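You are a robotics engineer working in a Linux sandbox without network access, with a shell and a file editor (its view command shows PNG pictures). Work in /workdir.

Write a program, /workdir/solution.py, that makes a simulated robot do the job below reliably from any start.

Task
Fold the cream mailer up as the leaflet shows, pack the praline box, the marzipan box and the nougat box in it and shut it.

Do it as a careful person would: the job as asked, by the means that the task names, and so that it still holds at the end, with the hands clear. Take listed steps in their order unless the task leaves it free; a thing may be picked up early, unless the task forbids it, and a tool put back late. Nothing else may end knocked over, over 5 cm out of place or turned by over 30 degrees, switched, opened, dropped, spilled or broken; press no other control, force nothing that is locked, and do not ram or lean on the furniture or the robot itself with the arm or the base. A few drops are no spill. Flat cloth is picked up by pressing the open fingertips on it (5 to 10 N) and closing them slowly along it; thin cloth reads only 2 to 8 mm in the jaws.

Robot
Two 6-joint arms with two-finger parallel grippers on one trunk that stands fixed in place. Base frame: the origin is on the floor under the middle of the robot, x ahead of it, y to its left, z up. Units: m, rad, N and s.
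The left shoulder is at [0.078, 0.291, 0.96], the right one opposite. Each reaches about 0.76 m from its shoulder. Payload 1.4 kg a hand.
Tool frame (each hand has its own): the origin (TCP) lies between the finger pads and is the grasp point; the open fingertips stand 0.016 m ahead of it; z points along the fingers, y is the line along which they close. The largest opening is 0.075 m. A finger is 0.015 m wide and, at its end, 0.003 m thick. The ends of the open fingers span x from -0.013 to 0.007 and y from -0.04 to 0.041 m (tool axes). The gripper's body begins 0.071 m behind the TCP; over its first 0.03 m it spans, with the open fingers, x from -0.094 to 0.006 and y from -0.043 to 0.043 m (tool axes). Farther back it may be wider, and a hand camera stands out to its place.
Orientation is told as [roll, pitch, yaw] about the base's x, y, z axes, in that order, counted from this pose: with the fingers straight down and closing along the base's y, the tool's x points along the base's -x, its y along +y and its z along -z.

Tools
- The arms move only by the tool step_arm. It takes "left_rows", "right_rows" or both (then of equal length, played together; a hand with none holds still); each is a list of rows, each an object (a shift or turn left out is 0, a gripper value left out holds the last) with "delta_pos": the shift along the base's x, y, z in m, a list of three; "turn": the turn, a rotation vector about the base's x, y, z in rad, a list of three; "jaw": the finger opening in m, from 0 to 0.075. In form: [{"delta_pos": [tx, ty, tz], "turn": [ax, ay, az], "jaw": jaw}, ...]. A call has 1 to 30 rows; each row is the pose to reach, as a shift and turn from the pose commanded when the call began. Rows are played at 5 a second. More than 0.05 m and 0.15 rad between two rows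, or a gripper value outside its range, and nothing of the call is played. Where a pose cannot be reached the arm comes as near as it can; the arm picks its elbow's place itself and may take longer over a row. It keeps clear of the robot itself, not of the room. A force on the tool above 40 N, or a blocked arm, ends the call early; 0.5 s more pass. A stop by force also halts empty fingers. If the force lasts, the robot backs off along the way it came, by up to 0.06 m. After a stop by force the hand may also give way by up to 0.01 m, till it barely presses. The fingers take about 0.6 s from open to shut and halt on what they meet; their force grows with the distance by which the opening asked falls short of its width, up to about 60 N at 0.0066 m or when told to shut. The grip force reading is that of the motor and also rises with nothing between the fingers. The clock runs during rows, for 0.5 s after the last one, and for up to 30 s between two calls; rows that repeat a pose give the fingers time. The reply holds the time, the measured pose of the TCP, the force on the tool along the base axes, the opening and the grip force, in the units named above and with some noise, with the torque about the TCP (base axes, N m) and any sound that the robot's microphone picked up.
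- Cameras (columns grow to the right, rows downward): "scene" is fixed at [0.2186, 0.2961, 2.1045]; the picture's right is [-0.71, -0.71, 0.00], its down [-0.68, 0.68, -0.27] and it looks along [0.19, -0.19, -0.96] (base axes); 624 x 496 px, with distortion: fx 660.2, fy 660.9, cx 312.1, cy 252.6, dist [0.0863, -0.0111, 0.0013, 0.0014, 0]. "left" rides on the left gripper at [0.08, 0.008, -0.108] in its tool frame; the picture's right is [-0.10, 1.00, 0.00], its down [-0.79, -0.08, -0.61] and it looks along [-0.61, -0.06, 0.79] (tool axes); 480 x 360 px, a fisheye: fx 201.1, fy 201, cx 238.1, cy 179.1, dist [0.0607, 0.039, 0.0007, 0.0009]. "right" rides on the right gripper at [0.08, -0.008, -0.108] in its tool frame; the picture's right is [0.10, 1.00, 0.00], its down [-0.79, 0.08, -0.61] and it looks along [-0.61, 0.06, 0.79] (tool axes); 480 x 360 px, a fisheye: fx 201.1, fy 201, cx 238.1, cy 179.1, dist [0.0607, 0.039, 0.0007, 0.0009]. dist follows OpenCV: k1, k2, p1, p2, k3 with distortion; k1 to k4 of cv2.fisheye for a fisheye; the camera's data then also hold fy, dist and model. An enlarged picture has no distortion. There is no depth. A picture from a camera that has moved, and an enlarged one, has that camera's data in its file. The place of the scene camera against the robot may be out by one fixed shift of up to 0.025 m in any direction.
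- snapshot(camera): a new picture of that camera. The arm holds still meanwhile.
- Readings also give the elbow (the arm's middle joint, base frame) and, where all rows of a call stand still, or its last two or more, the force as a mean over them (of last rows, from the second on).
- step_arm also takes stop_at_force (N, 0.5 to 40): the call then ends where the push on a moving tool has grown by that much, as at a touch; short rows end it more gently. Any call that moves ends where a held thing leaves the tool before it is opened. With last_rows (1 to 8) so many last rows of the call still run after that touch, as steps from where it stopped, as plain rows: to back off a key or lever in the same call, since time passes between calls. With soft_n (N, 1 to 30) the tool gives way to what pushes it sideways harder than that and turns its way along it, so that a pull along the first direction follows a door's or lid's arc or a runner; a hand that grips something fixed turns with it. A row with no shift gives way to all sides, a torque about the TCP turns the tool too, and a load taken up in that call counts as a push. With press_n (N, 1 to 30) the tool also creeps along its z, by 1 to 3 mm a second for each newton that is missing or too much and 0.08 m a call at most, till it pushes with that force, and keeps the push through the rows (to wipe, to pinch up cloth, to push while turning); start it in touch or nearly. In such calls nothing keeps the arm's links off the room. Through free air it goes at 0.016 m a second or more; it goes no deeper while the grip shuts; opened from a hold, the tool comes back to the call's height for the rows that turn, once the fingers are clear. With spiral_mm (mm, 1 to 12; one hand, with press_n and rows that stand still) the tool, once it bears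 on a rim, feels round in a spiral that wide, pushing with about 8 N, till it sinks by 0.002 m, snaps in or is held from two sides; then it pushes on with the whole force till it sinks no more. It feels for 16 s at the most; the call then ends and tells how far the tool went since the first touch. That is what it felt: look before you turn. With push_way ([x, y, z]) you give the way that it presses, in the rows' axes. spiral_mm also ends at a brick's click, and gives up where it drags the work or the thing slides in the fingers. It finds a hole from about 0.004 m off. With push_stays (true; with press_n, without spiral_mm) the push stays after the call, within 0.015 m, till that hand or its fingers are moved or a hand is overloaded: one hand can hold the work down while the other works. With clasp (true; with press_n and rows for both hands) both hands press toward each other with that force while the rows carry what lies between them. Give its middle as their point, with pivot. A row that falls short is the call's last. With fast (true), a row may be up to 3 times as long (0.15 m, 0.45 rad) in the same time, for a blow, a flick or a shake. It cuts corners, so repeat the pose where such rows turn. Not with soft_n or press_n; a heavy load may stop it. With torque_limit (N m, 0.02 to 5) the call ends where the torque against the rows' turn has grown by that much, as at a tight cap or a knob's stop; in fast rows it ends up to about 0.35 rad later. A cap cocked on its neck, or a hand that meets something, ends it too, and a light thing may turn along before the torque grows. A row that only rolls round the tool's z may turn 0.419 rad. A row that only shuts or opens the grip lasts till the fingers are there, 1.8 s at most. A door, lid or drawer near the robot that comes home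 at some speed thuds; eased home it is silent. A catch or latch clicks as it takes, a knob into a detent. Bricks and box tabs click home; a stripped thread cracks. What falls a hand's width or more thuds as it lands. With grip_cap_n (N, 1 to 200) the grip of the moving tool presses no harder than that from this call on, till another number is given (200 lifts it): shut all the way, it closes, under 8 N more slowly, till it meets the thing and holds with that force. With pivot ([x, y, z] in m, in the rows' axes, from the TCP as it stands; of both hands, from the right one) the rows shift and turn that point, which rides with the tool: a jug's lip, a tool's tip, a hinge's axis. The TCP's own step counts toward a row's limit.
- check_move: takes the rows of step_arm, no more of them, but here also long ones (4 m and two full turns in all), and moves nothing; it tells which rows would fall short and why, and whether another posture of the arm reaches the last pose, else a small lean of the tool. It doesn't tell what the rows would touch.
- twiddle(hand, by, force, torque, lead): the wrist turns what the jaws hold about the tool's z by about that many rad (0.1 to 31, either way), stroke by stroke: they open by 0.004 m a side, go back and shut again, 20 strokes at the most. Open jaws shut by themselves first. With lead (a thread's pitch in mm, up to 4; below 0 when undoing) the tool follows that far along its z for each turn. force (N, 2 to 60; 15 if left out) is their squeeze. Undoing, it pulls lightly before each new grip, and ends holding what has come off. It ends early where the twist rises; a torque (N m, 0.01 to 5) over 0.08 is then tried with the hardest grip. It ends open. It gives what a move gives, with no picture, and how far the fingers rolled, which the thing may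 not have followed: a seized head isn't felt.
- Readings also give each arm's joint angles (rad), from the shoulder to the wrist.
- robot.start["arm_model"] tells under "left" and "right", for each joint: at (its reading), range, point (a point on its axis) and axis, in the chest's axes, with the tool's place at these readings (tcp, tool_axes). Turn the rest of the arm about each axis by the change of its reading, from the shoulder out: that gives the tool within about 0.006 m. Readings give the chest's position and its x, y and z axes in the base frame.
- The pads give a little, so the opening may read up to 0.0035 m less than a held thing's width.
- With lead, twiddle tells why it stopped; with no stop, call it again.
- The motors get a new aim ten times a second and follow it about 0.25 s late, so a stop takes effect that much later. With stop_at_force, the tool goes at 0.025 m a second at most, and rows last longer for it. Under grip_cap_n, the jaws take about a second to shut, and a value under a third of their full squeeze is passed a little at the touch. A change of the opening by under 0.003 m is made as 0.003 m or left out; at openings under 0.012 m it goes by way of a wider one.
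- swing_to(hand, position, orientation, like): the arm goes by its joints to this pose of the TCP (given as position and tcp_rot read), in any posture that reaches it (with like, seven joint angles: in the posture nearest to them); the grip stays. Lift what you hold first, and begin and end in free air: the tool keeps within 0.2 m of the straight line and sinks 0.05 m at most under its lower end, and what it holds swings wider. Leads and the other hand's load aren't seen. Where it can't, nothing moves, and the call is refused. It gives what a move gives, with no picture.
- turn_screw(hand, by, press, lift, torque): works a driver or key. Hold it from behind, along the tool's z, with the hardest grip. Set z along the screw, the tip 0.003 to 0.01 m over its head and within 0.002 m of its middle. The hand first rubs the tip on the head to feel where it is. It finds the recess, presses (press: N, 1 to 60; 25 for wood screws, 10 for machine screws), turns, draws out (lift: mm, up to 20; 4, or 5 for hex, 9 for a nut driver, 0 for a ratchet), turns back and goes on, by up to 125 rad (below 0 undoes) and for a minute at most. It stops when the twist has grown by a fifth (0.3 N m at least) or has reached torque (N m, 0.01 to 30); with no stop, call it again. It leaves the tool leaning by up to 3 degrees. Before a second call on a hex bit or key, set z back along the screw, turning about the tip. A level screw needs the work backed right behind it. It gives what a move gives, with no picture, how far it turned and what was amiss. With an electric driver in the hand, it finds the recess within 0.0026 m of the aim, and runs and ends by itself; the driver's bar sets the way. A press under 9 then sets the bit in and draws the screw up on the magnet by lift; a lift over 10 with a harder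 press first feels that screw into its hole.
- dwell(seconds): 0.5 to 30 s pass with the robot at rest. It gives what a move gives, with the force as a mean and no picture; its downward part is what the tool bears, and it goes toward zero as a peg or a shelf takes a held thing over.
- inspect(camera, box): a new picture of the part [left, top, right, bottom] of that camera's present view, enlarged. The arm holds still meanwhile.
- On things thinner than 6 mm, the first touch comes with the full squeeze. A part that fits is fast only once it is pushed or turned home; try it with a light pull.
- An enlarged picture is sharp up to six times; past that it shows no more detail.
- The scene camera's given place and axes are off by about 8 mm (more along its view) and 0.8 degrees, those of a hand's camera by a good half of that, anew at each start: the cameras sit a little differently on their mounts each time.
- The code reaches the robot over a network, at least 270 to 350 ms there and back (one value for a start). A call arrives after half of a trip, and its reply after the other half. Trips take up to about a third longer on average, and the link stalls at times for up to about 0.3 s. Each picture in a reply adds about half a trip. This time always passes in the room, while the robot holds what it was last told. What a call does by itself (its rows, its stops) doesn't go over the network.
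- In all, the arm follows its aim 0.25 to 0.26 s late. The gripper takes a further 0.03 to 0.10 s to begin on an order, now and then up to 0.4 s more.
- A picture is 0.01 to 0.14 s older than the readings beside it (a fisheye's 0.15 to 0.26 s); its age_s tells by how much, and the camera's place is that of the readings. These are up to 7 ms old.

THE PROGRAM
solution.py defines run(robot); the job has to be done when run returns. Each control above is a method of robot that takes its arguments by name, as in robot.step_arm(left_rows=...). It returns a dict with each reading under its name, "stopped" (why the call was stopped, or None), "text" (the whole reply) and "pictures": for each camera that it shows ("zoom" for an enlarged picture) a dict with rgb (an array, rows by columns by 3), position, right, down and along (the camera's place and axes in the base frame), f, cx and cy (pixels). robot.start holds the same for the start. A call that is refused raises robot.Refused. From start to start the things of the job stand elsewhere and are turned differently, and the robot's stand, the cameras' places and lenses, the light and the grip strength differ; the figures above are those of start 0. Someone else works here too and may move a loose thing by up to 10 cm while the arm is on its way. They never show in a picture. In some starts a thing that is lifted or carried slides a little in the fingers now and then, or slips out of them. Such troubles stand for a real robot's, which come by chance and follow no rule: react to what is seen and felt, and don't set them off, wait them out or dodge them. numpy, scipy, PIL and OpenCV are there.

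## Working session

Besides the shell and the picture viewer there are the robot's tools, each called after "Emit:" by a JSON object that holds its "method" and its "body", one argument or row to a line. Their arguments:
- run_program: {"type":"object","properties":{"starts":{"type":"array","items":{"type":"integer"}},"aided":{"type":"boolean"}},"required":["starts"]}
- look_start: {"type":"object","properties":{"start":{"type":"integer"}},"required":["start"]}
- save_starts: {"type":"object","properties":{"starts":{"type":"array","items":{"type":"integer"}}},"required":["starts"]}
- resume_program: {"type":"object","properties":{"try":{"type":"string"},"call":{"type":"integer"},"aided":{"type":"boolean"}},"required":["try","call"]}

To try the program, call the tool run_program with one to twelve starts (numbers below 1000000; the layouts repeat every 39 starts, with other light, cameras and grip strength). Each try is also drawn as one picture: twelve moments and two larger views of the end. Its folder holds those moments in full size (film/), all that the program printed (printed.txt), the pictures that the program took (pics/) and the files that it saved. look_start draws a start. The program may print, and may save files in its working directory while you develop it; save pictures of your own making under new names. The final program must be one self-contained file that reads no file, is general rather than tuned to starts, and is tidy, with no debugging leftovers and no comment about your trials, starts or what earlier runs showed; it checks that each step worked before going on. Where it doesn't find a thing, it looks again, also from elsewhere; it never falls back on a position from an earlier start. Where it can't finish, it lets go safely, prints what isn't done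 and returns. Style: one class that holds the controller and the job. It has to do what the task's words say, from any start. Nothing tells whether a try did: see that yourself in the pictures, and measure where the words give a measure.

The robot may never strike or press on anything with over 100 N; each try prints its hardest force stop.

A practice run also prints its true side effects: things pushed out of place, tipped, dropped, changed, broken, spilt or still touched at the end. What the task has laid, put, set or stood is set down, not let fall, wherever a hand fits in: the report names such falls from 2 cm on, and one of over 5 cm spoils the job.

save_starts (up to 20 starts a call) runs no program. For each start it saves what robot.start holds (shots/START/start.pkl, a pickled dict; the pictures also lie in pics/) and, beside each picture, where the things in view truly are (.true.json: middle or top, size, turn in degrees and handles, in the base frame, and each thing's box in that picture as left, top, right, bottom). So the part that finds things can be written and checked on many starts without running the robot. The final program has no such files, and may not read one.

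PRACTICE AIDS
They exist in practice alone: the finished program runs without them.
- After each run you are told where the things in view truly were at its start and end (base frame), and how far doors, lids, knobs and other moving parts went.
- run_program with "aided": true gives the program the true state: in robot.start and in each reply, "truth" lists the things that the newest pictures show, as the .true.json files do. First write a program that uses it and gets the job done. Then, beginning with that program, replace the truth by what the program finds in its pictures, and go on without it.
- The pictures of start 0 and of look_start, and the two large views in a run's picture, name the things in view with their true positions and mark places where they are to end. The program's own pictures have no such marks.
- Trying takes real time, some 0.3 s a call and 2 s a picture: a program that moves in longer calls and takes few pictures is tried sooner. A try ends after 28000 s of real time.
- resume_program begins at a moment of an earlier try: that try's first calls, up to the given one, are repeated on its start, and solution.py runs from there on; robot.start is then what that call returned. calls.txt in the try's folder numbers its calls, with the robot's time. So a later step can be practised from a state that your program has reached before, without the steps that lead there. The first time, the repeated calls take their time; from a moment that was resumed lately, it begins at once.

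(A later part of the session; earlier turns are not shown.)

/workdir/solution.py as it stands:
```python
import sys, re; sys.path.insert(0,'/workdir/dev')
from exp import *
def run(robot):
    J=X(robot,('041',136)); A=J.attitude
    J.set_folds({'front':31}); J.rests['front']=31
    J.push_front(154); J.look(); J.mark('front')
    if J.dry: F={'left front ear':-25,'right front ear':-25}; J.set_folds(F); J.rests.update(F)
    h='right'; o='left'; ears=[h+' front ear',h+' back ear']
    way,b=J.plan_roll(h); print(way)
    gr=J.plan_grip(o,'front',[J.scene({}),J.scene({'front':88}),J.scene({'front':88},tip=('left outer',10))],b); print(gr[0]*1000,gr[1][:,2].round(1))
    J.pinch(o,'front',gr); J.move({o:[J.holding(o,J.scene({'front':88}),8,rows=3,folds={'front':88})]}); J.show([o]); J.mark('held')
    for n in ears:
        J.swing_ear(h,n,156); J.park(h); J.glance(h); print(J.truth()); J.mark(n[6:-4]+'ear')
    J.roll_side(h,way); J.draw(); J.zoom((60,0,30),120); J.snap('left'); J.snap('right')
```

```bash
cd /workdir; sed -n 880,1283p dev/job.py
```

```text
            if hold:
                return hand, grasp, hold, path
        return None

    def pinch(self, hand, name, grasp):
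        self.go_to(hand, self.on_panel(name, grasp, self.scene({}), OPEN, 0.045))
        self.glance(hand)
        scene = self.scene({})
        self.steer(hand, [self.on_panel(name, grasp, scene, OPEN, back) for back in (0.045, 0)], pace=12)
        self.move({hand: [self.on_panel(name, grasp, scene, 0.008, rows=3, ease=True), self.on_panel(name, grasp, scene, rows=4)]}, trimmed=True)
        self.held[hand] = name, grasp

    def lead(self, hand, path, press=0.0, hold=0):
        """Lead the creases along the course by the pinched panel."""
        (name, grasp), aims = self.held[hand], []
        for count, folds in enumerate(path, 1):
            aim = self.on_panel(name, grasp, self.scene(folds), folds=folds)
            aims.append(dict(aim, load=self.effort(name, aim, folds, self.at_rest(path[:count]), press)))
        self.rests.update(self.at_rest(path))
        return self.move({hand: aims + [dict(aims[-1], rows=2 + 5 * hold)]}, 10)

    def relax(self, hand):
        """Ease the creases back to where they rest."""
        carrying = np.flatnonzero(CARRIES[1:, NAMES.index(self.held[hand][0])]) + 1
        self.lead(hand, self.course({NAMES[k]: self.rests[NAMES[k]] for k in carrying}))

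    def tow(self, hand, places):
        """Draw the mailer over the table by the pinched panel."""
        aims = [self.on_panel(*self.held[hand], self.scene({}, place)) for place in places]
        self.move({hand: aims + [dict(aims[-1], rows=2)]}, 15)
        self.state[PLACE] = places[-1]

    def release(self, hand):
        name, grasp = self.held[hand]
        scene = self.scene({})
        self.move({hand: [self.on_panel(name, grasp, scene, OPEN, rows=4), self.on_panel(name, grasp, scene, OPEN, 0.045)]}, 12)
        del self.held[hand]

    def bend(self, name, plan, press=0.0, hold=0):
        """Pinch the panel, lead it along the course while the other hand holds the floor, and ease it back."""
        hand, grasp, holder, path = plan
        self.press(OTHER[hand], holder, 12)
        self.pinch(hand, name, grasp)
        self.lead(hand, path, press, hold)
        self.peak(hand, name, path[-1])
        self.relax(hand)
        self.release(hand)
        self.let_go(OTHER[hand])

    # ---- sliding the flat blank ----

    def leeway(self, places):
        """For each place of the blank, how far it keeps from the things round it, in mm."""
        points = (EDGE_POINT[::4, 0] + 1j * EDGE_POINT[::4, 1]) * np.exp(1j * places[:, 2:]) + places[:, :2] @ [[1], [1j]]
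        spare = (points.real.mean(1) - self.table_edge - 0.02) * 1000
        for centre, yaw, half in self.blocks:
            near = (points - centre[:2] @ [1, 1j]) * np.exp(-1j * yaw)
            spare = np.minimum(spare, np.maximum(np.abs(near.real) - half[0], np.abs(near.imag) - half[1]).min(1) * 1000)
        return spare

    def route(self, goal):
        """Places in small steps from the blank's present one to the goal, round what is in the way."""
        start, best = self.state[PLACE].copy(), (np.inf, None)
        start[2] = goal[2] + (start[2] - goal[2] + np.pi) % (2 * np.pi) - np.pi
        parts = np.linspace(0, 1, 13)[1:, None]
        for *shift, share in [(0, 0, 0.5)] + list(product(np.arange(-0.12, 0.121, 0.04), np.arange(-0.08, 0.161, 0.04), (0, 0.25, 0.5, 0.75, 1))):
            via = np.r_[(start[:2] + goal[:2]) / 2 + shift, start[2] + share * (goal[2] - start[2])]
            places = np.r_[[start], start + parts * (via - start), via + parts * (goal - via)]
            length = np.cumsum(np.r_[0, np.linalg.norm(np.diff(places, axis=0) * (1, 1, 0.15), axis=1)])
            if length[-1] < best[0]:
                spare = self.leeway(places)
                cost = length[-1] + 0.02 * np.maximum(min(25, spare[0], spare[-1]) - 3 - spare, 0).max()
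                steps = np.linspace(0, length[-1], 2 + int(length[-1] / 0.012))
                if cost < best[0]:
                    best = (cost, np.array([np.interp(steps, length, column) for column in places.T]).T)
        return best[1]

    def slide(self, places, force=8.0):
        """Press the blank with both hands and draw it along as many of the places as they can follow."""
        spots = np.stack(np.meshgrid(np.arange(-0.2, 0.21, 0.02), np.arange(-0.1, 0.27, 0.02)), -1).reshape(-1, 2)
        spots = spots[covered(BLANK, spots[:, None] + 0.016 * BALL[:, :2]).all(1)] @ [1, 1j]
        turns, middles = np.exp(1j * places[:, 2:]), places[:, :2] @ [[1], [1j]]
        tracks = spots * turns + middles
        tracks += SLIP * (tracks - tracks[0])
        under = (tracks - middles) / turns
        astray = ~covered(BLANK, np.stack([under.real, under.imag], -1)[:, :, None] + 0.01 * BALL[:, :2]).all(-1)
        strain = {}
        for hand in HANDS:
            far = np.abs(tracks - self.chain[hand]["points"][0][:2] @ [1, 1j])
            strain[hand] = np.max([(far - 0.44) / 0.16, (0.32 - far) / 0.08, astray * 2.0,
                                   (max(0.28, self.table_edge + 0.02) + 0.03 - tracks.real) / 0.03], 0)
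        apart = tracks[:, :, None] - tracks[:, None]
        worst = np.maximum(np.maximum(strain["left"][:, :, None], strain["right"][:, None]),
                           np.maximum((0.25 - np.abs(apart)) / 0.07, (0.2 - apart.imag) / 0.08))
        worst = np.maximum.accumulate(worst)
        count = np.sum(worst.min((1, 2)) < 1)
        if count < 2:
            raise GiveUp("the hands cannot both reach the blank")
        picks, ways = np.unravel_index(worst[count - 1].argmin(), worst.shape[1:]), {}
        for hand, pick in zip(HANDS, picks):
            track = np.c_[tracks[:count, pick].real, tracks[:count, pick].imag, np.full(count, TABLE + 0.004)]
            ways[hand] = [dict(point=point, axes=self.leant(hand, point), at=TIP, jaw=0.0,
                               load=np.r_[force * (0.4 * unit(step) - UP), 0, 0, 0])
                          for point, step in zip(track, np.gradient(track, axis=0) + 1e-9)]
        for hand in sorted(HANDS, key=lambda hand: -self.obstacle(OTHER[hand]).query(ways[hand][0]["point"] + 0.1 * UP)[0]):
            self.go_to(hand, dict(ways[hand][0], point=ways[hand][0]["point"] + 0.04 * UP, load=np.zeros(6)))
        self.move({hand: [dict(way[0], point=way[0]["point"] + 0.01 * UP, load=np.zeros(6), rows=3),
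                          dict(way[0], load=np.r_[-force * UP, 0, 0, 0], rows=4)] for hand, way in ways.items()})
        self.move({hand: way + [dict(way[-1], rows=2), dict(way[-1], load=np.r_[-force * UP, 0, 0, 0], rows=2)]
                   for hand, way in ways.items()})
        self.let_go(*HANDS)
        self.state[PLACE] = places[count - 1]

    def leant(self, hand, point):
        """Fingers down, with the wrist leant toward the shoulder by as much as the distance asks."""
        way = point - self.chain[hand]["points"][0]
        lean = np.interp(np.hypot(*way[:2]), (0.4, 0.48, 0.62), (0, 8, 36))
        return turn(UP * np.arctan2(way[1], way[0])) @ turn(np.radians([0, -lean, 0])) @ DOWNWARD

    def by_flap(self, name, axes, far, height, jaw=28, force=(0, 0), aside=0.0, **more):
        """An aim for the outer fingertip, so far out from a flat flap's crease and so high."""
        out, _, middle = outer_edge(name)
        return self.aim(middle + far * out + height * UP + aside * np.cross(UP, out), axes, jaw,
                        force[0] * out + force[1] * UP, at=(0, jaw / 2 * np.sign(axes[:, 1] @ out), 16),
                        scene=self.scene(more.get("folds", {})), touch={name: 70, "table": 12}, **more)

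    def lift_by_edge(self, hand, name, axes, push):
        """Press one fingertip against a flat flap's cut edge and raise the flap by friction."""
        reach = outer_edge(name)[1]
        self.move({hand: [self.by_flap(name, axes, reach + 7, 25), self.by_flap(name, axes, reach + 7, 0, force=(0, -3), pace=5),
                          self.by_flap(name, axes, reach + 7, 0, force=(0, -3), rows=2),
                          self.by_flap(name, axes, reach, 0, force=(-push, -4), rows=5)]})
        hinge, out, angle, extra = self.by_flap(name, axes, 0, 1.5), self.basis() @ outer_edge(name)[0], 0, 1.5
        for _ in range(9):
            goal, way = angle + 14, angle + 7
            aim = self.by_flap(name, axes, reach * cosd(goal), 1 + reach * sind(goal), rows=3, force=(
                -push * cosd(way) - extra * sind(way), -push * sind(way) + extra * cosd(way)))
            if not self.move({hand: [aim]}):
                break
            place, rot = self.pose(hand)
            offset = (place + rot @ aim["at"] - hinge["point"]) * 1000
            angle = np.degrees(np.arctan2(offset[2] - 2, offset @ out))
            extra = np.clip(extra + (goal - angle - 3) / 10, 0.5, 4.5)
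            self.peak(hand, name, {name: angle})
            if angle > 43 or np.hypot(offset[2], offset @ out) < reach - 9:
                break
        angle = np.clip(angle, 20, 55)
        self.set_folds(self.at_rest([{name: angle}]))
        self.move({hand: [self.by_flap(name, axes, (reach + 3) * cosd(angle), (reach + 3) * sind(angle), rows=3),
                          self.by_flap(name, axes, reach + 8, 35)]}, 10)

    def push_over(self, name, axes, first, last, aside=0.0):
        """Aims that hook one finger under a slightly raised flap and carry its edge round the crease."""
        out, reach, _ = outer_edge(name)
        lean = np.degrees(np.arctan2(-axes[:, 2] @ out, -axes[2, 2]))

        def folds(angle):
            ears = [side + " front ear" for side in HANDS if name == "front"]
            return {name: angle} | dict.fromkeys(ears, np.interp(angle, (134, 160), (0, -72)))

        def at(angle, gap, pushing):
            turned = min(angle + lean, 90)
            far, beside = reach - 13 * sind(turned), 13 * cosd(turned) + 1.5 * sind(turned)
            force = pushing * SPRING[NAMES.index(name)] * np.radians(angle - self.at_rest([{name: angle}])[name]) / far * 1000
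            return self.by_flap(name, axes, far * cosd(angle) + beside * sind(angle) + gap, 1.5 + far * sind(angle) - beside * cosd(angle),
                                32, (-force * sind(angle), force * cosd(angle)), aside, pace=7, folds=folds(angle))

        rest = self.at_rest([{name: last}])[name]
        come = [self.by_flap(name, axes, reach * cosd(first) + 8, reach * sind(first) + 15, 32, aside=aside, folds={name: first}), at(first, 9, 0)]
        work = [at(angle, -2 * cosd(min(angle + lean, 90)), 0.6) for angle in np.linspace(first, last, 2 + int((last - first) / 8))]
        leave = [at(angle, 0, 0.5 * (angle > rest + 11)) for angle in np.linspace(last, rest, 2 + int((last - rest) / 12))[1:]]
        leave += [at(rest, 10, 0), self.by_flap(name, axes, reach * cosd(rest) + 12, reach + 20, 32, aside=aside, folds={name: rest})]
        return come, work, leave

    def sweep(self, hand, aims):
        """The arm's points at each of these aims."""
        rest = self.chain[hand]["rest"]
        return [self.body(hand, self.joints_for(hand, aim["point"] - aim["axes"] @ aim["at"], aim["axes"], rest)[0], aim["jaw"]) for aim in aims]

    def bodies(self, hand, aims):
        """The arm's points along these aims and the least spare room, or None where one cannot be taken."""
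        spares, bodies = self.rehearse(hand, aims)
        return (min(spares), bodies) if len(spares) == len(aims) else None

    def flap_axes(self, hand, name, aims_for):
        """The tool's axes, as upright as may be, with which one pad faces a flat flap's outer edge."""
        side, best = -PANELS[name][2][1], (-np.inf, None, None)
        for lean_u, lean_v, heading in product((10, 15, 20, 24), (-10, -18, -26, -34, 0), (0, 12, -12)):
            cost = (lean_u - 10) / 1.5 + abs(lean_v + 10) / 6 + abs(heading) / 5
            if 12 - cost > best[0]:
                axes = self.attitude(heading, side * lean_u, lean_v)
                found = self.bodies(hand, aims_for(axes))
                if found and found[0] - cost > best[0]:
                    best = (found[0] - cost, axes, found[1])
        if best[1] is None:
            raise GiveUp(f"the {hand} hand cannot get at the {name}")
        return best[1:]

    def raise_flap(self, hand, name, last, holds):
        """Lift a flat flap by its edge and push it over, while the other hand holds the blank down."""
        reach = outer_edge(name)[1]
        lift, first = self.flap_axes(hand, name, lambda axes: [self.by_flap(name, axes, reach + 9, 2), self.by_flap(name, axes, 36, 42)])
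        push, second = self.flap_axes(hand, name, lambda axes: sum(self.push_over(name, axes, 20, last), [])[::2])
        hold = self.find_hold(OTHER[hand], first + second, [self.scene({}), self.scene({name: last})], holds)
        print('axes',-100*lift[:,2],-100*push[:,2],'hold',self.local(hold['point']),np.degrees(np.arccos(-hold['axes'][2,2])))
        self.press(OTHER[hand], hold, 18)
        for force in (8, 9, 7, 9):
            self.go_to(hand, self.by_flap(name, lift, reach + 7, 25))
            self.glance(hand)
            if self.fold(name) > 14:
                break
            self.lift_by_edge(hand, name, lift, force)
            self.move({OTHER[hand]: [dict(hold, load=np.r_[-18 * UP, 0, 0, 0])]})
        come, work, leave = self.push_over(name, push, self.fold(name), last)
        self.steer(hand, come)
        self.move({hand: work + [dict(work[-1], rows=3)]}, trimmed=True)
        self.peak(hand, name, {name: last})
        self.rests.update(self.at_rest([{name: last}]))
        self.move({hand: leave})
        self.let_go(OTHER[hand])

    def plan_pair(self, options, spots, keep=6):
        """Of (cost, hand, aims, note) options, the roomiest for which the other hand finds a hold."""
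        found = []
        for cost, hand, aims, note in sorted(options, key=lambda option: option[0]):
            if len(found) >= keep and 12 - cost < found[keep - 1][0]:
                break
            aims = aims()
            clear = self.bodies(hand, aims)
            if clear:
                found = sorted(found + [(clear[0] - cost, hand, aims, clear[1], note)], key=lambda way: -way[0])
        for _, hand, aims, bodies, note in found[:keep]:
            hold = self.find_hold(OTHER[hand], bodies, [aim["scene"] for aim in aims[::3] + aims[-1:]], spots(hand, note))
            if hold:
                return hand, note, hold
        raise GiveUp("the hands find no way to work together here")

    def crease_front(self, hand, angle):
        """Hold the front wall down and swing the floor up by the pinched wing, so that the wall stays raised."""
        scenes = [self.scene({"front": a}, tip=("front", a)) for a in np.linspace(0, angle, 11)]
        aims = [self.on_panel(*self.held[hand], scene, 0.003) for scene in scenes]
        bodies = self.rehearse(hand, aims)[1]
        for count in range(len(bodies), 7, -1):
            hold = self.find_hold(OTHER[hand], bodies[:count], scenes[:count:3] + [scenes[count - 1]],
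                                  [(u, v) for u in (-40, -65, -15) for v in (-72, -82)])
            if hold:
                break
        else:
            raise GiveUp("the floor cannot be swung up")
        print('crease',len(bodies),count,self.local(hold['point']),-100*hold['axes'][:,2]@self.basis())
        self.press(OTHER[hand], hold, 16)
        aims = [dict(aim, jaw=0.0, load=np.r_[aim["scene"][0][0][:, 2] * 3 * i / 10, 0, 0, 0]) for i, aim in enumerate(aims[:count])]
        self.move({hand: aims + [dict(aims[-1], rows=10)]}, 12)
        self.peak(hand, "front", {"front": angle * (count - 1) / 10})
        self.rests.update(self.at_rest([{"front": angle * (count - 1) / 10}]))
        down = int(self.rests["front"] / angle * 10)
        self.move({hand: [dict(aim, load=np.zeros(6)) for aim in aims[:down - 1:-1]]}, 15)
        self.move({hand: [dict(aims[0], load=np.zeros(6))], OTHER[hand]: [dict(point=hold["point"] + (0, 0, 0.005)), dict(point=hold["point"] + (-0.02, 0, 0.07))]}, 15)
        self.set_folds({"front": self.rests["front"]})

    def push_front(self, last):
        """Push the front wall over while the other hand holds the floor."""
        first, options = self.fold("front"), []
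        for hand, aside, heading, lean_u, lean_v in product(["right"], (24,), (90, -90, 75, -75, 105, -105), (20, 28, 36), (-14, -24)):
            side = 1 if hand == "right" else -1
            way = (self.attitude(heading, side * lean_u, lean_v), first, last, side * aside)
            options.append((abs(abs(heading) - 90) / 6 + aside / 8 + abs(lean_u - 28) / 10, hand,
                            lambda way=way: sum(self.push_over("front", *way)[:2], [])[::2], way))
        hand, way, hold = self.plan_pair(options, lambda hand, way: [(-np.sign(way[3]) * u, v) for u in (45, 55, 65, 75) for v in (27, 23)])
        print('front',hand,-100*way[0][:,2],way[0][:,0],way[3],'hold',self.local(hold['point']),-100*hold['axes'][:,2]@self.basis())
        self.press(OTHER[hand], hold, 20)
        self.go_to(hand, self.push_over("front", *way)[0][0])
        self.glance(hand)
        come, work, leave = self.push_over("front", way[0], self.fold("front"), *way[2:])
        self.steer(hand, come)
        for i in range(0, len(work), 6):
            self.steer(hand, work[i:i + 6], trimmed=True, tries=3*(i+6>=len(work)))
            self.peak(hand, "front", work[i:i + 6][-1]["folds"])
        self.rests.update(self.at_rest([{"front": last}]))
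        self.move({hand: leave})
        self.let_go(OTHER[hand])

    def thread(self, hand, stations, ways):
        """For each station (a function from the tool's axes to an aim), axes that keep clear and change little."""
        costs, axes = np.array([way[0] for way in ways]), np.array([way[1] for way in ways])
        apart = np.arccos(np.clip((np.einsum("aij,bij->ab", axes, axes) - 1) / 2, -1, 1))
        apart = np.where(apart < 0.62, 5 * apart + 8 * apart ** 2, np.inf)
        total, links, other = np.zeros(len(ways)), [], self.obstacle(OTHER[hand])
        for station in stations:
            links.append((total[:, None] + apart).argmin(0))
            total = (total[:, None] + apart).min(0) + costs
            for k in np.flatnonzero(total < np.inf):
                aims = station(axes[k])
                spares = self.rehearse(hand, aims, other)[0]
                total[k] += (12 - min(spares)) ** 2 / 12 if len(spares) == len(aims) else np.inf
            if total.min() == np.inf:
                raise GiveUp(f"the {hand} hand finds no way through {len(links)}")
        picks = [total.argmin()]
        for link in links[:0:-1]:
            picks.insert(0, link[picks[0]])
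        return axes[picks]

    def touching(self, name, spot, axes, scene, gap=0.0, force=0.0, back=0.0, **more):
        """An aim that sets the shut fingertips against this spot of a panel's outer face."""
        rot, shift = scene[0][NAMES.index(name)], scene[1][NAMES.index(name)]
        axes, corners = self.basis() @ axes, HAND[HAND[:, 2] > 0.015]
        depth = (corners - TIP) @ axes.T @ rot[:, 2]
        return dict(point=rot @ np.r_[np.array(spot) / 1000, -HALF_CARD - gap / 1000 - depth.max()] + shift - back * axes[:, 2], axes=axes, at=TIP, jaw=0.0,
                    load=np.r_[force * rot[:, 2], 0, 0, 0], scene=scene, touch={name: 24}, **more)

    def plan_swing(self, hand, name, last):
        """The tool's axes, by the ear's angle, for pushing it round with the fingertips low down."""
        side, first = 1 if hand == "right" else -1, self.fold(name)
        keys, spot = np.linspace(first, last, 2 + int((last - first) / 24)), self.ear_spot(name)
        ways = [(np.hypot(lean_u, lean_v) / 30, self.attitude(heading, side * lean_u, lean_v))
                for heading in range(-120, 121, 30) for lean_u in (0, 15, 28, 40, 52) for lean_v in (-36, -24, -12, 0, 12)]
        stations = [lambda axes, scene=self.scene({name: angle}): [self.touching(name, spot, axes, scene)] for angle in keys]
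        stations[0] = lambda axes, scene=self.scene({}): [dict(self.touching(name, spot, axes, scene, 19, back=back), touch={})
                                                          for back in (0, 0.02, 0.045)]
        return Slerp(keys, Rotation.from_matrix(self.thread(hand, stations, ways)))

    @staticmethod
    def ear_spot(name):
        return np.sign(PANELS[name][3][0]) * (126, 71)

    def swing_aims(self, name, turning, last):
        first, spot, rest = self.fold(name), self.ear_spot(name), self.at_rest([{name: last}])[name]

        def at(angle, gap=0.0, share=0.0, back=0.0):
            force = share * SPRING[NAMES.index(name)] * np.radians(angle - self.at_rest([{name: angle}])[name]) / 0.041
            axes = turning(np.clip(angle, *turning.times[[0, -1]])).as_matrix()
            return self.touching(name, spot, axes, self.scene({name: angle}), gap, force, back, folds={name: angle}, pace=9)

        work = [at(angle, 0, 0.6) for angle in np.linspace(first, last, 2 + int((last - first) / 11))]
        leave = [at(angle) for angle in np.linspace(last, rest, 6)[1:]] + [at(rest, 8), at(rest, 8, back=0.05)]
        return [at(first, 19, back=0.045), at(first, 19)], work, leave

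    def swing_ear(self, hand, name, last):
        turning = self.plan_swing(hand, name, last)
        print(name,[g(-100*R[:,2])+'/'+g(100*R[:2,0]) for R in turning(turning.times).as_matrix()])
        self.go_to(hand, self.swing_aims(name, turning, last)[0][0])
        self.glance(hand)
        come, work, leave = self.swing_aims(name, turning, last)
        self.steer(hand, come)
        self.steer(hand, work, chunk=4, trimmed=True)
        self.peak(hand, name, {name: last})
        self.rests.update(self.at_rest([{name: last}]))
        self.move({hand: leave})

    def roll_aims(self, side, along, lean_v, roll=10.0):
        """Aims that get under a flat side's end, roll it up over the ears with one finger and clamp it with both."""
        s, aims, names = 1 if side == "right" else -1, [], [side + part for part in (" outer", " top", " inner")]
        ears = {side + " front ear": 90, side + " back ear": 90}
        touch = dict.fromkeys(names + list(ears), 70)

        def axes(lean):
            return turn(np.radians([0, s * lean, 0])) @ self.attitude(0, 0, lean_v)

        tipped, end = self.scene(ears, tip=(OTHER[side] + " outer", roll)), 310 * np.array([cosd(roll), sind(roll)]) - (88, 0)
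        come = [self.aim((s * (end[0] + out), along, end[1] + up), axes(55), 0, scene=tipped, touch=touch, pace=10)
                for out, up in ((30, 10), (10, -14), (-17, -17))]
        work = []
        for part in np.linspace(0, 6, 25):
            outer, inner, far, lean, jaw = (np.interp(part, range(7), column) for column in np.transpose(SIDE_ROLL))
            folds = dict(zip(names, (outer, inner, inner)))
            scene, k = self.scene(folds | ears), NAMES.index(names[2])
            tip = self.local(scene[0][k] @ (s * (0.1581 + far / 1000), along / 1000, -0.003) + scene[1][k])
            jaw = max(jaw * (90.3 - s * tip[0]) / cosd(lean), 0) if part >= 3 else np.interp(part, (1, 3), (0, 44))
            work.append(self.aim(tip, axes(lean), jaw, at=(0, -s * np.sign(axes(0)[0, 1]) * jaw / 2, 16), scene=scene,
                                 touch=touch, folds=folds, pace=7))
        shut = dict(zip(names, (90, 90, 90)))
        clamp = self.aim((s * 85, along, 30), axes(0), 0, scene=self.scene(shut | ears), touch=touch, folds=shut, rows=6, ease=True)
        return come, work, clamp

    def plan_roll(self, hand):
        best = (-np.inf, None, None)
        for along, lean_v in product((-15, -28, -3), (-15, -22, -29, -36)):
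            come, work, clamp = self.roll_aims(hand, along, lean_v)
            found = self.bodies(hand, come + work[::3] + [dict(clamp, jaw=0.01)])
            if found and found[0] + lean_v / 7 - abs(along + 15) / 8 > best[0]:
                best = (found[0] + lean_v / 7 - abs(along + 15) / 8, (along, lean_v), found[1])
            elif not found:
                aims=come + work[::3] + [dict(clamp, jaw=0.01)]; n=len(self.rehearse(hand,aims)[0]); print(along,lean_v,n,self.why(hand,aims[n]))
        if best[1] is None:
            raise GiveUp(f"the {hand} hand cannot roll its side up")
        return best[1:]

    def holding(self, hand, scene, press=0.0, **more):
        return self.on_panel(*self.held[hand], scene, load=np.r_[-press * UP, 0, 0, 0], **more)

    def roll_side(self, hand, way):
        other = OTHER[hand]
        come, work, clamp = self.roll_aims(hand, *way)
        self.move({other: [self.holding(other, come[0]["scene"], 3, rows=5)]})
        self.go_to(hand, come[0])
        self.steer(hand, come[:2])
        self.peak(hand, "", {})
        self.steer(hand, come[2:], trimmed=True)
        self.move({other: [self.holding(other, self.scene({}), 8, rows=5)], hand: [dict(work[0], rows=5)]})
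        for i in range(1, len(work), 4):
            self.steer(hand, work[i:i + 4], chunk=4, tries=0, trimmed=i > 1)
            self.peak(hand, "", work[i:i + 4][-1]["folds"])
        self.move({hand: [clamp, dict(clamp, rows=5)]})
        self.peak(hand, "", {})
```

```bash
cd /workdir; cat dev/exp.py dev/dry.py dev/log.py dev/ang.py dev/feas.py; for r in 021 039 040 041; do echo "--- $r"; cat runs/${r}_start12/solution.py; done
```

```text
import sys, pickle, time, glob
sys.path.insert(0,'/workdir/dev')
from job import *
import job
np.set_printoptions(precision=1,suppress=True,linewidth=170)
def short(n): return ''.join(w[0] for w in n.replace('cream mailer','').split()).upper() if n!='cream mailer' else 'M'
def jobname(n): return n.replace('cream mailer ','').replace('wall top','top').replace(' wall','').replace('lid wing','wing').replace(' flap','')
g=lambda v:','.join(f'{x:.0f}' for x in v)
class Proxy:
    def __init__(s,robot,J): s._r=robot; s._J=J; s.start=robot.start; s.Refused=robot.Refused
    def __getattr__(s,name):
        def call(**kw):
            J=s._J; J.calls+=1; r=getattr(s._r,name)(**kw); J.take(r)
            with open('log.pkl','ab') as f: pickle.dump(dict(call=J.calls,name=name,reply={k:v for k,v in r.items() if k!='pictures'},state=J.state.copy(),cov=J.cov.astype(np.float32) if name=='snapshot' else None,lens=J.lens,sent=dict(J.sent),last=dict(J.last),T=dict(J.T),reading={k:v for k,v in J.reading.items() if k not in('pictures','text','truth','arm_model')},tag=J.tag,all={k:v for k,v in J.__dict__.items() if k not in('robot','reading')}|dict(reading={k:v for k,v in J.reading.items() if k!='pictures'})),f)
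            return r
        return call
class X(MailerJob):
    dry=False
    def draw(s,*a): pass
    def __init__(s,robot,resume=None):
        s.calls=0; s.T={}; s.tag=''
        if isinstance(resume,tuple):
            d=glob.glob(f'/workdir/runs/{resume[0]}_*')[0]; e=[e for e in readlog(d+'/log.pkl') if e['call']==resume[1]][0]
            s.fill(robot); s.__dict__.update(e['all']); s.robot=Proxy(robot,s)
            if e['name'] not in('snapshot','inspect'): s.reading=e['reply']
        elif resume:
            s.fill(robot); s.__dict__.update(pickle.load(open(resume,'rb'))); s.robot=Proxy(robot,s)
        else:
            super().__init__(Proxy(robot,s)); s.take(robot.start)
    def fill(s,robot):
        MailerJob.__init__(s,type('R',(),dict(start=pickle.load(open('/workdir/shots/12/start.pkl','rb')))))
    def true_place(s):
        m=s.T['cream mailer']; return np.r_[m['centre'][:2],np.radians(m['yaw'])]
    def glance(s,h):
        s.snap(h); s.cheat()
    def cheat(s):
        if s.dry: return
        if not hasattr(s,'offset'): s.offset=s.state[PLACE]-s.true_place()
        s.use_truth()
        if 'cream mailer' in s.fresh: s.state[PLACE]=s.true_place()+s.offset
    def look(s,tag='look'):
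        for h in HANDS: s.park(h)
        for h in HANDS: s.glance(h)
        if not s.dry: print(f'#{s.calls}',tag,f"{s.reading['clock']:.0f}s",s.truth())
    def why(s,h,aim,other=None): return why(s,h,aim,other)
    def peak(s,h,name,folds): s.show([h],f'peak {g(folds.values())}')
    def take(s,r):
        s.fresh={t['name'] for t in r.get('truth',[])}
        s.T.update({t['name']:t for t in r.get('truth',[])})
    def mark(s,name):
        s.tag=name; d={k:v for k,v in s.__dict__.items() if k!='robot'}; d['reading']={k:v for k,v in s.reading.items() if k!='pictures'}
        pickle.dump(d,open(f'{name}.pkl','wb')); print(f'[{name} call {s.calls}]')
    def truth(s):
        m=s.T.get('cream mailer')
        return ((f"{m['centre'][0]*1000:.0f},{m['centre'][1]*1000:.0f},{m['yaw']:.0f}"+(f" tilt{m['tilt']}" if m['tilt'] else '')) if m else '')+' '+' '.join(f"{short(n)}={t['now']:.0f}{'' if n in s.fresh else '?'}" for n,t in s.T.items() if 'now' in t and abs(t['now'])>1.4)
    def show(s,hands=HANDS,tag=''):
        L=s.reading; o=f"{tag} {L['clock']:.0f}s"
        for h in hands:
            p,R=s.pose(h); at=s.last[h]['at']; pd,Rd=s.true_pose(h,s.last[h]['q'])
            o+=f" {h[0]}={g(s.local(p+R@at))} e={g((p+R@at-pd-Rd@at)@s.basis()*1000)} r={np.degrees(np.linalg.norm(turn_of(R@Rd.T))):.0f} F={','.join(f'{x:.1f}' for x in s.force(h)@s.basis())} w={L[h+'_width']*1000:.0f}"
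        ex=[l for l in L['text'].split('\n') if l and not l.startswith(('left_','right_','left joints','right joints','clock','chest'))]
        print(f'#{s.calls}',o,L['stopped'] or '',ex or '','|',s.truth())
    def go(s,left=None,right=None,tag='',quiet=False,free=False,**kw):
        ways={h:(w if isinstance(w,list) else [w]) for h,w in(('left',left),('right',right)) if w is not None}
        ok=s.travel(ways,**kw) if free else s.move(ways,**kw)
        if not quiet or not ok: s.show(ways,tag)
        return ok
    def st(s,h,aims,tag='',**kw):
        ok=s.steer(h,aims,**kw); s.show([h],tag+f' trim{g(s.trim[h]*1000)}'); return ok
    def use_truth(s):
        for n,t in s.T.items():
            if 'now' in t and n in s.fresh and jobname(n) in NAMES: s.state[FOLD.start+NAMES.index(jobname(n))]=np.radians(t['now']); s.rests[jobname(n)]=s.rests[jobname(n)] if any(CARRIES[NAMES.index(jobname(n)),NAMES.index(v[0])] for v in s.held.values()) else t['now']
    def zoom(s,p,half):
        if not hasattr(s,'cam'): s.cam={k:v for k,v in s.snap('scene').items() if k not in('rgb','smooth')}
        c=s.cam; P=s.world(np.array(p,float)); u=project(c,P); r=half/1000/np.linalg.norm(P-c['place'])*c['f']
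        s.robot.inspect(camera='scene',box=[int(max(0,u[0]-r)),int(max(0,u[1]-r*.8)),int(min(623,u[0]+r)),int(min(495,u[1]+r*.8))])
def base(p,yaw=0,pitch=0,roll=0,**kw):
    return dict(point=np.array(p,float),axes=Rotation.from_euler('zyx',[yaw,pitch,roll],degrees=True).as_matrix()@DOWNWARD,**kw)
def readlog(f):
    out=[]
    with open(f,'rb') as h:
        while True:
            try: out.append(pickle.load(h))
            except EOFError: return out

def desc(J,name,p):
    if not p: return 'NONE'
    h,gr,hold,path=p; o=h[0]
    for f in (path[0],path[-1]):
        a=J.on_panel(name,gr,J.scene(f)); z=-a['axes'][:,2]@J.basis(); o+=f" [{g(f.values())}] up={g(z*100)}"
    return o+f" hold {g(J.local(hold['point'])[:2])} lean {np.degrees(np.arccos(-hold['axes'][2,2])):.0f}"

def why(J,h,aim,other=None):
    """which limit binds for this aim"""
    place=aim['point']-aim['axes']@aim['at']; q,ok=J.joints_for(h,place,aim['axes'],J.chain[h]['rest']); P=J.body(h,q,aim['jaw']); rots,shifts=aim['scene']; touch=aim.get('touch',{})
    reach=np.r_[(TIP[2]-HAND[:,2])*1000,np.full(len(P)-len(HAND),1e3)]; loc=(P-shifts[:,None])@rots
    gaps=np.hypot(look_up(GAPS,loc,np.arange(len(NAMES))[:,None])/2,loc[...,2]*1000)-5; D={}
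    part=lambda i:'arm' if i>=len(HAND) else g(HAND[i]*1000)
    for k,n in enumerate(NAMES):
        x=np.where(reach<touch.get(n,0),99,gaps[k]); D[n+'@'+part(x.argmin())]=x.min()
    x=np.where(reach>=touch.get('table',0),(P[:,2]-TABLE)*1000-4,99); D['table@'+part(x.argmin())]=x.min()
    for i,(c,yaw,half) in enumerate(J.blocks):
        x=(np.abs((P-c)@turn(UP*yaw))-half).max(1)*1000-8; D[f'block{i}@'+part(x.argmin())]=x.min()
    lim=J.chain[h]['limits']; x=70*(np.minimum(q-lim[:,0],lim[:,1]-q)-(0.1,0.1,0.2,0.08,0.15,0.08)); D[f'joint{x.argmin()}']=x.min() if ok else -99
    if other is not None: D['other']=other.query(P)[0].min()*1000-22
    return ' '.join(f'{k}={v:.0f}' for k,v in sorted(D.items(),key=lambda x:x[1])[:3])
import sys, os, pickle, types, runpy
sys.path.insert(0,'/workdir/dev')
import exp, job
from exp import *
from scipy.spatial import cKDTree
from plot import Plot, save
def cloud(w):
    F=[]
    for z in np.r_[16:-30:-3,-30:-65:-6]:
        xs=np.interp(z,[-54,-49,-40,-21,16],[-96,-75,-57,-39,-7]); t=np.interp(z,[-64,-50,-40,-11,16],[24,22,18.6,6.6,2])
        for x in np.linspace(xs,6.5,max(3,int((6.5-xs)/5))):
            for s in(1,-1): F+=[(x,s*w/2,z),(x,s*(w/2+t),z)]
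    B=[(x,y,z) for x in np.linspace(-96,6,14) for y in np.linspace(-43,43,12) for z in(-58,-72,-85) if z!=-72 or abs(y)>42 or x in(-96,6)]
    B+=[(-44+29*np.cos(a),29*np.sin(a),z) for a in np.arange(0,6.28,.3) for z in np.arange(-85,-200,-8)]
    B+=[(x,y,-125) for x in np.arange(-15,75,6) for y in(-7,7)]+[(85+x,y,-115+z) for x in(-16,0,16) for y in(-22,0,22) for z in(-16,0,16)]
    return np.array(F+B)/1000
def panel_cloud(k):
    uv=np.stack(np.meshgrid(np.arange(-230,230,3.),np.arange(-130,290,3.)),-1).reshape(-1,2)/1000; uv=uv[covered(MASKS[k],uv)]; return np.c_[uv,0*uv[:,0]]
PC=[panel_cloud(k) for k in range(len(NAMES))]
def body(J,h,row):
    p,R=J.true_pose(h,row['q']); C=cloud(row['jaw']*1000); pts=J.forward(h,row['q'])[2]
    arm=np.concatenate([np.linspace(pts[i],pts[i+1],8) for i in(1,2,3)]); return p+C@R.T,C,arm
SHOTS=[]
def draw(J,title=''):
    rots,shifts=J.frames(); P=[Plot(-260,260,-10,300,400,gx=50,title=title+' u-z'),Plot(-220,300,-10,300,400,gx=50,title='v-z'),Plot(-260,260,-150,160,400,gx=50,title='u-v')]; ax=[[0,2],[1,2],[0,1]]
    for p,a in zip(P,ax):
        for k,n in enumerate(NAMES): p.line(J.local(np.c_[np.array(PANELS[n][3])/1000,np.zeros(len(PANELS[n][3]))]@rots[k].T+shifts[k])[:,a],6,True)
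        for i,h in enumerate(HANDS):
            W,_,arm=body(J,h,J.last[h]); p.dots(J.local(W)[:,a],i,.6); p.line(J.local(arm)[:,a],i,t=2)
    SHOTS.extend(P); save(SHOTS[-15:],3)
class Fake:
    class Refused(Exception): pass
    def __init__(s,start): s.start=start; s.clock=0
    def reply(s):
        J=s.J; r=dict(clock=s.clock,stopped=None,text='')
        for h in HANDS:
            q=J.last[h]['q']; p,R=J.forward(h,q)[:2]
            r.update({h+'_position':p,h+'_tcp_rot':Rotation.from_matrix(R@DOWNWARD).as_euler('xyz'),h+'_joint angles':np.insert(q,2,0),h+'_width':max(J.jaw[h],0.002),h+'_ft_force':np.zeros(3),h+'_wrist_torque':np.zeros(3),h+'_grip_force':0})
        return r
    def step_arm(s,**kw):
        for h in HANDS:
            rows=kw.get(h+'_rows')
            if rows:
                P=np.array([[0,0,0]]+[r['delta_pos'] for r in rows]); Q=Rotation.from_rotvec([[0,0,0]]+[r['turn'] for r in rows])
                a=np.linalg.norm(np.diff(P,axis=0),axis=1).max(); b=(Q[1:]*Q[:-1].inv()).magnitude().max(); n=len(rows)
                if a>0.048 or b>0.145: print('   !! ROW TOO LONG',h,round(a,3),round(b,3))
        s.clock+=n*.2+.85; return s.reply()
    def dwell(s,seconds): s.clock+=seconds; return s.reply()
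def install(start):
    L=pickle.load(open('/workdir/dev/layouts.pkl','rb'))[start%39]; m=L['cream mailer']; st=pickle.load(open(f'/workdir/shots/{start%39}/start.pkl','rb')); F=Fake(st)
    init=X.__init__
    def new(s,robot,resume=None):
        init(s,robot,resume); s.robot=F; F.J=s; s.dry=True; F.clock=0
        if not resume: s.state[PLACE]=*m['centre'][:2],np.radians(m['yaw']); s.T=dict(L)
    X.__init__=new
    def snap(s,c): F.clock+=.6; return dict(hand=c)
    X.snap=snap; X.track=lambda s,*a,**k:1.0; X.seat_camera=X.track; X.zoom=X.use_truth=lambda s,*a,**k:None; X.search_blank=lambda s,v:(1.0,s.state[PLACE].copy())
    X.mark=lambda s,n:print(f'[{n}] {F.clock:.0f}s'); X.draw=draw; X.show=lambda s,*a:None
    move=X.move
    def checked(s,ways,pace=30,trimmed=False,**kw):
        plans={h:s.plan(h,a,pace) for h,a in ways.items()}; n=max(map(len,plans.values())); worst={}; state=s.state.copy()
        def note(k,d,i):
            if d<worst.get(k,(1e9,))[0]: worst[k]=(d,i)
        for i in range(1,n):
            rows={h:plans[h][min(i,len(plans[h])-1)] if h in plans else s.last[h] for h in HANDS}
            for h in plans:
                for name,a in rows[h].get('folds',{}).items(): state[FOLD.start+NAMES.index(name)]=np.radians(a)
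            rots,shifts=s.frames(state); B={h:body(s,h,rows[h]) for h in HANDS}
            Cm={h:body(s,h,dict(rows[h],q=s.inverse(h,*s.command(h,rows[h]),rows[h]['q'])[0])) if np.abs(rows[h]['load']).max()>3 else B[h] for h in HANDS}
            note('cmd hands',cKDTree(Cm['left'][0]).query(Cm['right'][0])[0].min()*1000-10,i)
            note('hands',cKDTree(B['left'][0]).query(B['right'][0])[0].min()*1000-20,i)
            note('arms',min(cKDTree(B['left'][2]).query(B['right'][2])[0].min()-0.08,cKDTree(B['left'][2]).query(B['right'][0])[0].min()-.04,cKDTree(B['right'][2]).query(B['left'][0])[0].min()-.04)*1000-20,i)
            for h in HANDS:
                W,C,arm=B[h]; far=C[:,2]<-0.006; T=cKDTree(W[far])
                if h in plans:
                    note(h+' table',(W[far,2].min()-TABLE)*1000-8,i); lim=s.chain[h]['limits']; d=np.minimum(rows[h]['q']-lim[:,0],lim[:,1]-rows[h]['q']); d[2]-=.15; note(f'{h} joint{d.argmin()}',d.min()*100-6,i)
                    low=W[W[:,2]<0.93]
                    if len(low): note(h+' platform',(low[:,0].min()-0.14)*1000,i)
                for k,name in enumerate(NAMES):
                    if not any(name in a.get('touch',{}) for a in ways.get(h,[])) and (h in plans): note(f'{h}~{name}',T.query(PC[k]@rots[k].T+shifts[k],distance_upper_bound=.02)[0].min()*1000-5,i)
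        bad={k:v for k,v in worst.items() if v[0]<0}
        if bad:
            fr=[f for f in __import__('traceback').extract_stack() if f.name not in('go','st','steer','travel','checked','<module>','_run_code','run_path','_run_module_code')][-2:]
            print('  ',' '.join(f'{f.name}:{f.lineno}' for f in fr),f'({n-1} rows)',', '.join(f'{k} {d:.0f}@{i}' for k,(d,i) in bad.items()))
        return move(s,ways,pace,trimmed,**kw)
    X.move=checked
    return F
if __name__=='__main__':
    F=install(int(sys.argv[1]) if len(sys.argv)>1 else 4); os.makedirs('/tmp/dry',exist_ok=True); os.chdir('/tmp/dry')
    runpy.run_path('/workdir/solution.py')['run'](F); print('dry time',round(F.clock))
import sys; sys.path.insert(0,'/workdir/dev')
from replay import *
# usage: log.py run first last [pics]
d,L=load(sys.argv[1]); a,b=int(sys.argv[2]),int(sys.argv[3]); ims=[]; hands=[h for h in HANDS if h[0] in (sys.argv[4] if len(sys.argv)>4 else 'lr')]
for e in L:
    if not a<=e['call']<=b: continue
    J=job_at(d,e,X); J.fresh=set(e['T'])
    if e['name']=='step_arm':
        J.reading=dict(J.reading,**e['reply']); o=''
        for h in hands:
            p,R=J.pose(h); q=J.read_joints(h); qs=J.inverse(h,*e['sent'][h],q)[0]; at=e['last'][h]['at']; pd,Rd=J.true_pose(h,e['last'][h]['q'])
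            Lv=J.leverage(h,dict(q=q,at=at)); F=np.linalg.lstsq(Lv[:,:3]/np.sqrt(STIFFNESS)[:,None],(qs-q)*np.sqrt(STIFFNESS),rcond=None)[0]@J.basis()
            o+=f" {h[0]}={g(J.local(p+R@at))} aim={g(J.local(pd+Rd@at))} F={F.round(1)} w={J.reading[h+'_width']*1000:.0f}"
        print(e['call'],o,J.truth())
    elif e['name']=='snapshot' and e['cam'] in HANDS:
        v=J.make_view(e['cam'],picture(e)); ims.append(overlay(J,v,2,title=str(e['call'])))
    elif e['name']=='inspect': ims.append(np.ascontiguousarray(picture(e)['rgb'])); cv2.putText(ims[-1],str(e['call']),(4,14),0,.5,(255,255,0),1,cv2.LINE_AA)
if ims: sheet(ims,min(3,len(ims)),560)
import sys; sys.path.insert(0,'/workdir/dev')
from replay import *
d,L=load(sys.argv[1]); a,b=int(sys.argv[2]),int(sys.argv[3]); t=0
for e in L:
    t=e['reply'].get('clock',t)
    if a<=e['call']<=b:
        T=e['reply'].get('truth',[]); print(e['call'],e['name'][:4],f'{t:.1f}',' '.join(f"{short(x['name'])}={x['now']:.1f}" for x in T if abs(x.get('now',0))>1),end=' | ')
import sys; sys.path.insert(0,'/workdir/dev')
import dry
from dry import *
def fresh(cx,cy,yaw=-90):
    J=MailerJob(Fake(pickle.load(open('/workdir/shots/4/start.pkl','rb')))); J.state[PLACE]=cx,cy,np.radians(yaw); return J
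def joints(J,h,aims):
    lim=J.chain[h]['limits']; wide=lim.copy(); wide[3]=-4,4; wide[5]=-5,5; wide[4]=0.11,3.03; J.chain[h]['limits']=wide
    q=J.chain[h]['rest']; axes=None; Q=[]
    for a in aims:
        axes=a.get('axes',axes); p=a['point']-axes@a['at']
        for guess in (q,J.chain[h]['rest'],J.chain[h]['rest']+[0,0,0,-1,0,1.5],J.chain[h]['rest']+[0,0,0,0,0,-1.5]):
            r,miss=J.inverse(h,p,axes,guess); r[[3,5]]=(r[[3,5]]+np.pi)%(2*np.pi)-np.pi
            if miss<1e-3: break
        q=r; Q.append(np.r_[np.degrees(q),miss*1000])
    J.chain[h]['limits']=lim; return np.array(Q)
def margin(J,h,aims):
    Q=joints(J,h,aims); lim=np.degrees(J.chain[h]['limits']); d=np.minimum(Q[:,:6]-lim[:,0],lim[:,1]-Q[:,:6]); d[:,2]-=9; d[Q[:,6]>1,2]=-Q[Q[:,6]>1,6]
    i,j=np.unravel_index(d.argmin(),d.shape); low=xm=1e9; axes=None
    for a in aims:
        axes=a.get('axes',axes); p=a['point']-axes@a['at']; C=cloud(a.get('jaw',0.003)*1000); W=p+C@axes.T; low=min(low,(W[C[:,2]<-.006,2].min()-TABLE)*1000); xm=min(xm,W[:,0].min())
    return f'{d.min():.0f}(j{j}@{i}) t{low:.0f} x{xm:.2f}'
--- 021
import sys, re; sys.path.insert(0,'/workdir/dev')
from exp import *
def cal(J):
    A=J.attitude
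    J.go(base([0.35,0.2,0.96],0,0,swing=True),base([0.3,-0.35,0.98],swing=True),quiet=True,free=True)
    V=[J.snap('left')]; sc,J.state[PLACE]=J.search_blank(V[0])
    x,y,_=J.state[PLACE]
    for p,yaw,pitch,roll in(((0.03,0.03,0.85),-45,0,-10),((0.02,0,0.82),0,-25,15),((0.0,-0.03,0.84),30,5,0)):
        J.go(base(np.array(p)+[x,y,0],yaw,pitch,roll,swing=True),quiet=True,free=True); V.append(J.snap('left'))
    o=[J.seat_camera('left',V)]+[J.track([v],(24,16,10,6,4,2.5,2)) for v in V]
    J.go(J.aim((-60,0,90),A(-80,-10,-20),swing=True),quiet=True,free=True); o.append(J.track([J.snap('left')]))
    J.go(J.aim((-170,0,120),A(0,-10,-10),swing=True),quiet=True,free=True)
    V=[]
    for p,ax in(((90,0,110),A(0,20,-15)),((90,-20,80),A(80,20,-15)),((110,70,70),A(0,50,-15)),((130,60,60),A(10,15,-20))):
        J.go(right=J.aim(p,ax,75,swing=True),quiet=True,free=True); V.append(J.snap('right'))
    o+=[J.seat_camera('right',V)]+[J.track([v],(24,16,10,6,4,2.5,2)) for v in V]
    print(np.round(o,2)*100,J.state[PLACE]*[1000,1000,57.3],J.truth(),J.lag['left']*1000,J.lag['right']*1000)
def run(robot):
    J=X(robot); A=J.attitude
    cal(J); J.mark('cal')
    come,work,leave=J.edge_lift((85,82),(1,0),52.2,A(0,16,-28),65,'right back ear',6,1.5)
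    H=A(-60,-20,-5)
    J.go([J.aim((-35,82,60),H,0,swing=True)]+J.hold("left",(-35,82),H),come,tag='hold')
    J.go(right=work[:2],tag='edge'); J.st('right',work[2:8],tries=0); J.st('right',work[8:],trimmed=True); J.go(right=leave)
    J.use_truth(); J.snap('right')
    H=A(-88,-10,-24); G=A(0,56,-10)
    J.go([J.aim((-35,82,40)),J.aim((-10,-3,40),H)]+J.hold('left',(-10,-3),H),[J.aim((165,92,50),G,0)],tag='floor'); J.snap('left'); J.snap('right')
    J.mark('ear')
    J.st('right',[J.aim((140,92,9),pace=10)],'low'); J.go(right=J.aim((98,92,4),pace=6),tag='under',trimmed=True); J.snap('right')
    def way(b0,b1):
        W=[]
        for b in np.arange(b0+5,b1+1,5):
            rot,shift=J.panel('back',{'back':b})
            p=rot@(np.interp(b,(0,10,30),(98,92,77)),np.interp(b,(30,60),(92,96)),np.interp(b,(0,10,30,90),(3,0,-9,-8)))+shift
            W.append(J.aim(p,A(0,np.interp(b,(20,60),(56,74)),-10),force=rot@(0,0,3.5),folds={'back':b}))
        return W
    for b0,b1 in((0,15),(15,35),(35,60),(60,90)):
        J.st('right',way(b0,b1),str(b1),tries=0,trimmed=b0>0); J.zoom((60,80,50),150); J.snap('left')
    J.go(right=[dict(a,load=np.zeros(6)) for a in way(50,80)[::-1]]+[J.aim((170,95,60),folds={'back':68})],tag='back'); J.snap('right')
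    P=A(20,25,-45)
    J.go(right=[J.aim((170,0,80),P),J.aim((115,-10,70))],tag='front'); J.use_truth(); J.snap('right'); J.zoom((60,80,50),150)
    J.mark('wall')
    W=[J.on_panel('right back ear',np.array([124,84,4.]),np.eye(3),{'right back ear':e}) for e in(75,60,45,30,15,0,-15,-28)]
    for w in W: del w['axes']
    W[0]['folds']=W[1]['folds']={}
    J.st('right',W[:6],'flat'); J.st('right',W[6:],'neg',trimmed=True); J.draw(); J.zoom((60,80,50),150); J.snap('right')
    J.go(right=[J.aim((135,20,50),folds={'right back ear':0}),J.aim((190,40,70),A(0,60,-15)),J.aim((160,95,45),A(0,70,-10))],tag='round'); J.snap('right')
    J.st('right',way(50,110),'over',chunk=4); J.draw(); J.zoom((60,80,50),150); J.snap('left')
    J.go(right=[dict(a,load=np.zeros(6)) for a in way(70,100)[::-1]]+[J.aim((170,85,60),folds={'back':88})],tag='back')
    J.go(right=J.aim((170,0,120),A(0,25,-15),30),tag='rest'); J.use_truth(); J.snap('right'); J.zoom((40,80,60),200)
    J.mark('back')
--- 039
import sys, re; sys.path.insert(0,'/workdir/dev')
from exp import *
def run(robot):
    J=X(robot,('037',55)); A=J.attitude; E='right wing'; J.cheat(); c,yaw,_=J.blocks[1]; J.blocks[1:2]=[(c,yaw,np.array([.12,.07,.008])),(c,yaw,np.array([.098,.038,.029]))]
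    ax=J.within_reach('right',(100,181,30),A(0,10,-14),.2); ax2=J.within_reach('right',(50,181,30),A(0,14,-10),.2); W=J.tip_up_aims(E,ax2); print(g(-100*ax[:,2]),g(-100*ax2[:,2]))
    B=[J.body('right',J.reach('right',a['point']-a['axes']@a['at'],a['axes'],J.chain['right']['rest']),.05) for a in W]
    H=J.find_hold('left',B,[J.scene({})],[(-50,181),(-35,181),(-65,181)],'lid'); print(J.local(H['point']),np.degrees(np.arccos(-H['axes'][2,2])))
    J.press('left',H,18); J.go_to('right',J.by_flap(E,ax,63,25)); J.track([J.snap('right')]); J.offset=J.state[PLACE]-J.true_place()
    for push in(8,9,7):
        J.move({'left':[dict(H,load=np.r_[-18*UP,0,0,0])]})
        J.lift_by_edge('right',E,ax,push); J.glance('right'); print(J.truth())
        if J.dry or J.fold(E)>14: break
    else: return
    W=J.tip_up_aims(E,ax2,-6); J.st('right',W[:2],'low'); J.go(None,W[2:5],trimmed=True,tag='up'); J.go(None,W[5:],quiet=True)
    if J.dry: J.set_folds({E:44}); J.rests[E]=44
    J.let_go('left'); J.look(); J.mark('wing')
    path=J.course({'back':35,'lid':0,E:25},{'back':70,E:5},{'back':100,E:0},{'back':162,'lid':-62,E:-15},step=6)
    p=J.plan_bend(['right'],E,path,least=22); print(desc(J,E,p))
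    if not p: return
    h,gr,H,path=p
    J.press('left',H,12); J.pinch(h,E,gr); J.show(); J.mark('pinched')
    for i in range(0,len(path),4):
        ok=J.lead(h,path[i:i+4],5); J.show([h],g(path[i:i+4][-1].values())+' ff '+g(J.last[h]['load'][:3]@J.basis())); J.snap('left')
        if not ok: return
    J.draw(); J.zoom((0,40,50),200)
    J.release(h); J.let_go('left'); J.look(); J.mark('back')
--- 040
import sys, re; sys.path.insert(0,'/workdir/dev')
from exp import *
def run(robot):
    J=X(robot,('039',79)); A=J.attitude; E='right wing'; J.cheat()
    ax2=J.within_reach('right',(50,181,30),A(0,14,-10),.2); come,work,leave=J.push_over(E,ax2,92)
    B=[J.body('right',J.reach('right',a['point']-a['axes']@a['at'],a['axes'],J.chain['right']['rest']),.05) for a in work]
    H=J.find_hold('left',B,[J.scene({})],[(-50,181),(-35,181),(-65,181)],'lid'); print(J.local(H['point']),np.degrees(np.arccos(-H['axes'][2,2])))
    J.press('left',H,14); J.go_to('right',come[0]); J.st('right',come,'low'); J.go(None,work[:4],trimmed=True,tag='up'); J.go(None,work[4:],trimmed=True,tag='up'); J.go(None,leave,quiet=True)
    J.rests[E]=J.fold(E)
    J.let_go('left'); J.look(); J.mark('wing')
    path=J.course({'back':35,'lid':0,E:25},{'back':70,E:5},{'back':100,E:0},{'back':162,'lid':-62,E:-15},step=6)
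    p=J.plan_bend(['right'],E,path,least=22); print(desc(J,E,p))
    if not p: return
    h,gr,H,path=p
    J.press('left',H,12); J.pinch(h,E,gr); J.show(); J.mark('pinched')
    for i in range(0,len(path),4):
        ok=J.lead(h,path[i:i+4],5); J.show([h],g(path[i:i+4][-1].values())+' ff '+g(J.last[h]['load'][:3]@J.basis())); J.snap('left')
        if not ok: return
    J.draw(); J.zoom((0,40,50),200)
    J.release(h); J.let_go('left'); J.look(); J.mark('back')
--- 041
import sys, re; sys.path.insert(0,'/workdir/dev')
from exp import *
def run(robot):
    J=X(robot,('040',118)); A=J.attitude
    J.rests.update({'back':88,'lid':-32,'right wing':0,'right back ear':-38,'left back ear':-38})
    J.relax('right'); J.set_folds({'right back ear':-38,'left back ear':-38}); J.let_go('left'); J.park('left')
    J.tow('right',np.linspace(J.state[PLACE],[.42,.2,np.radians(-92)],8)); J.show(['right'],'towed'); J.glance('left'); J.mark('towed')
    J.crease_front('right',75); J.release('right'); J.look(); J.track([J.snap(h) for h in HANDS]); J.offset=J.state[PLACE]-J.true_place(); print(J.offset*1000); J.mark('creased')
    J.push_front(158); J.look(); J.mark('front'); J.draw()
```

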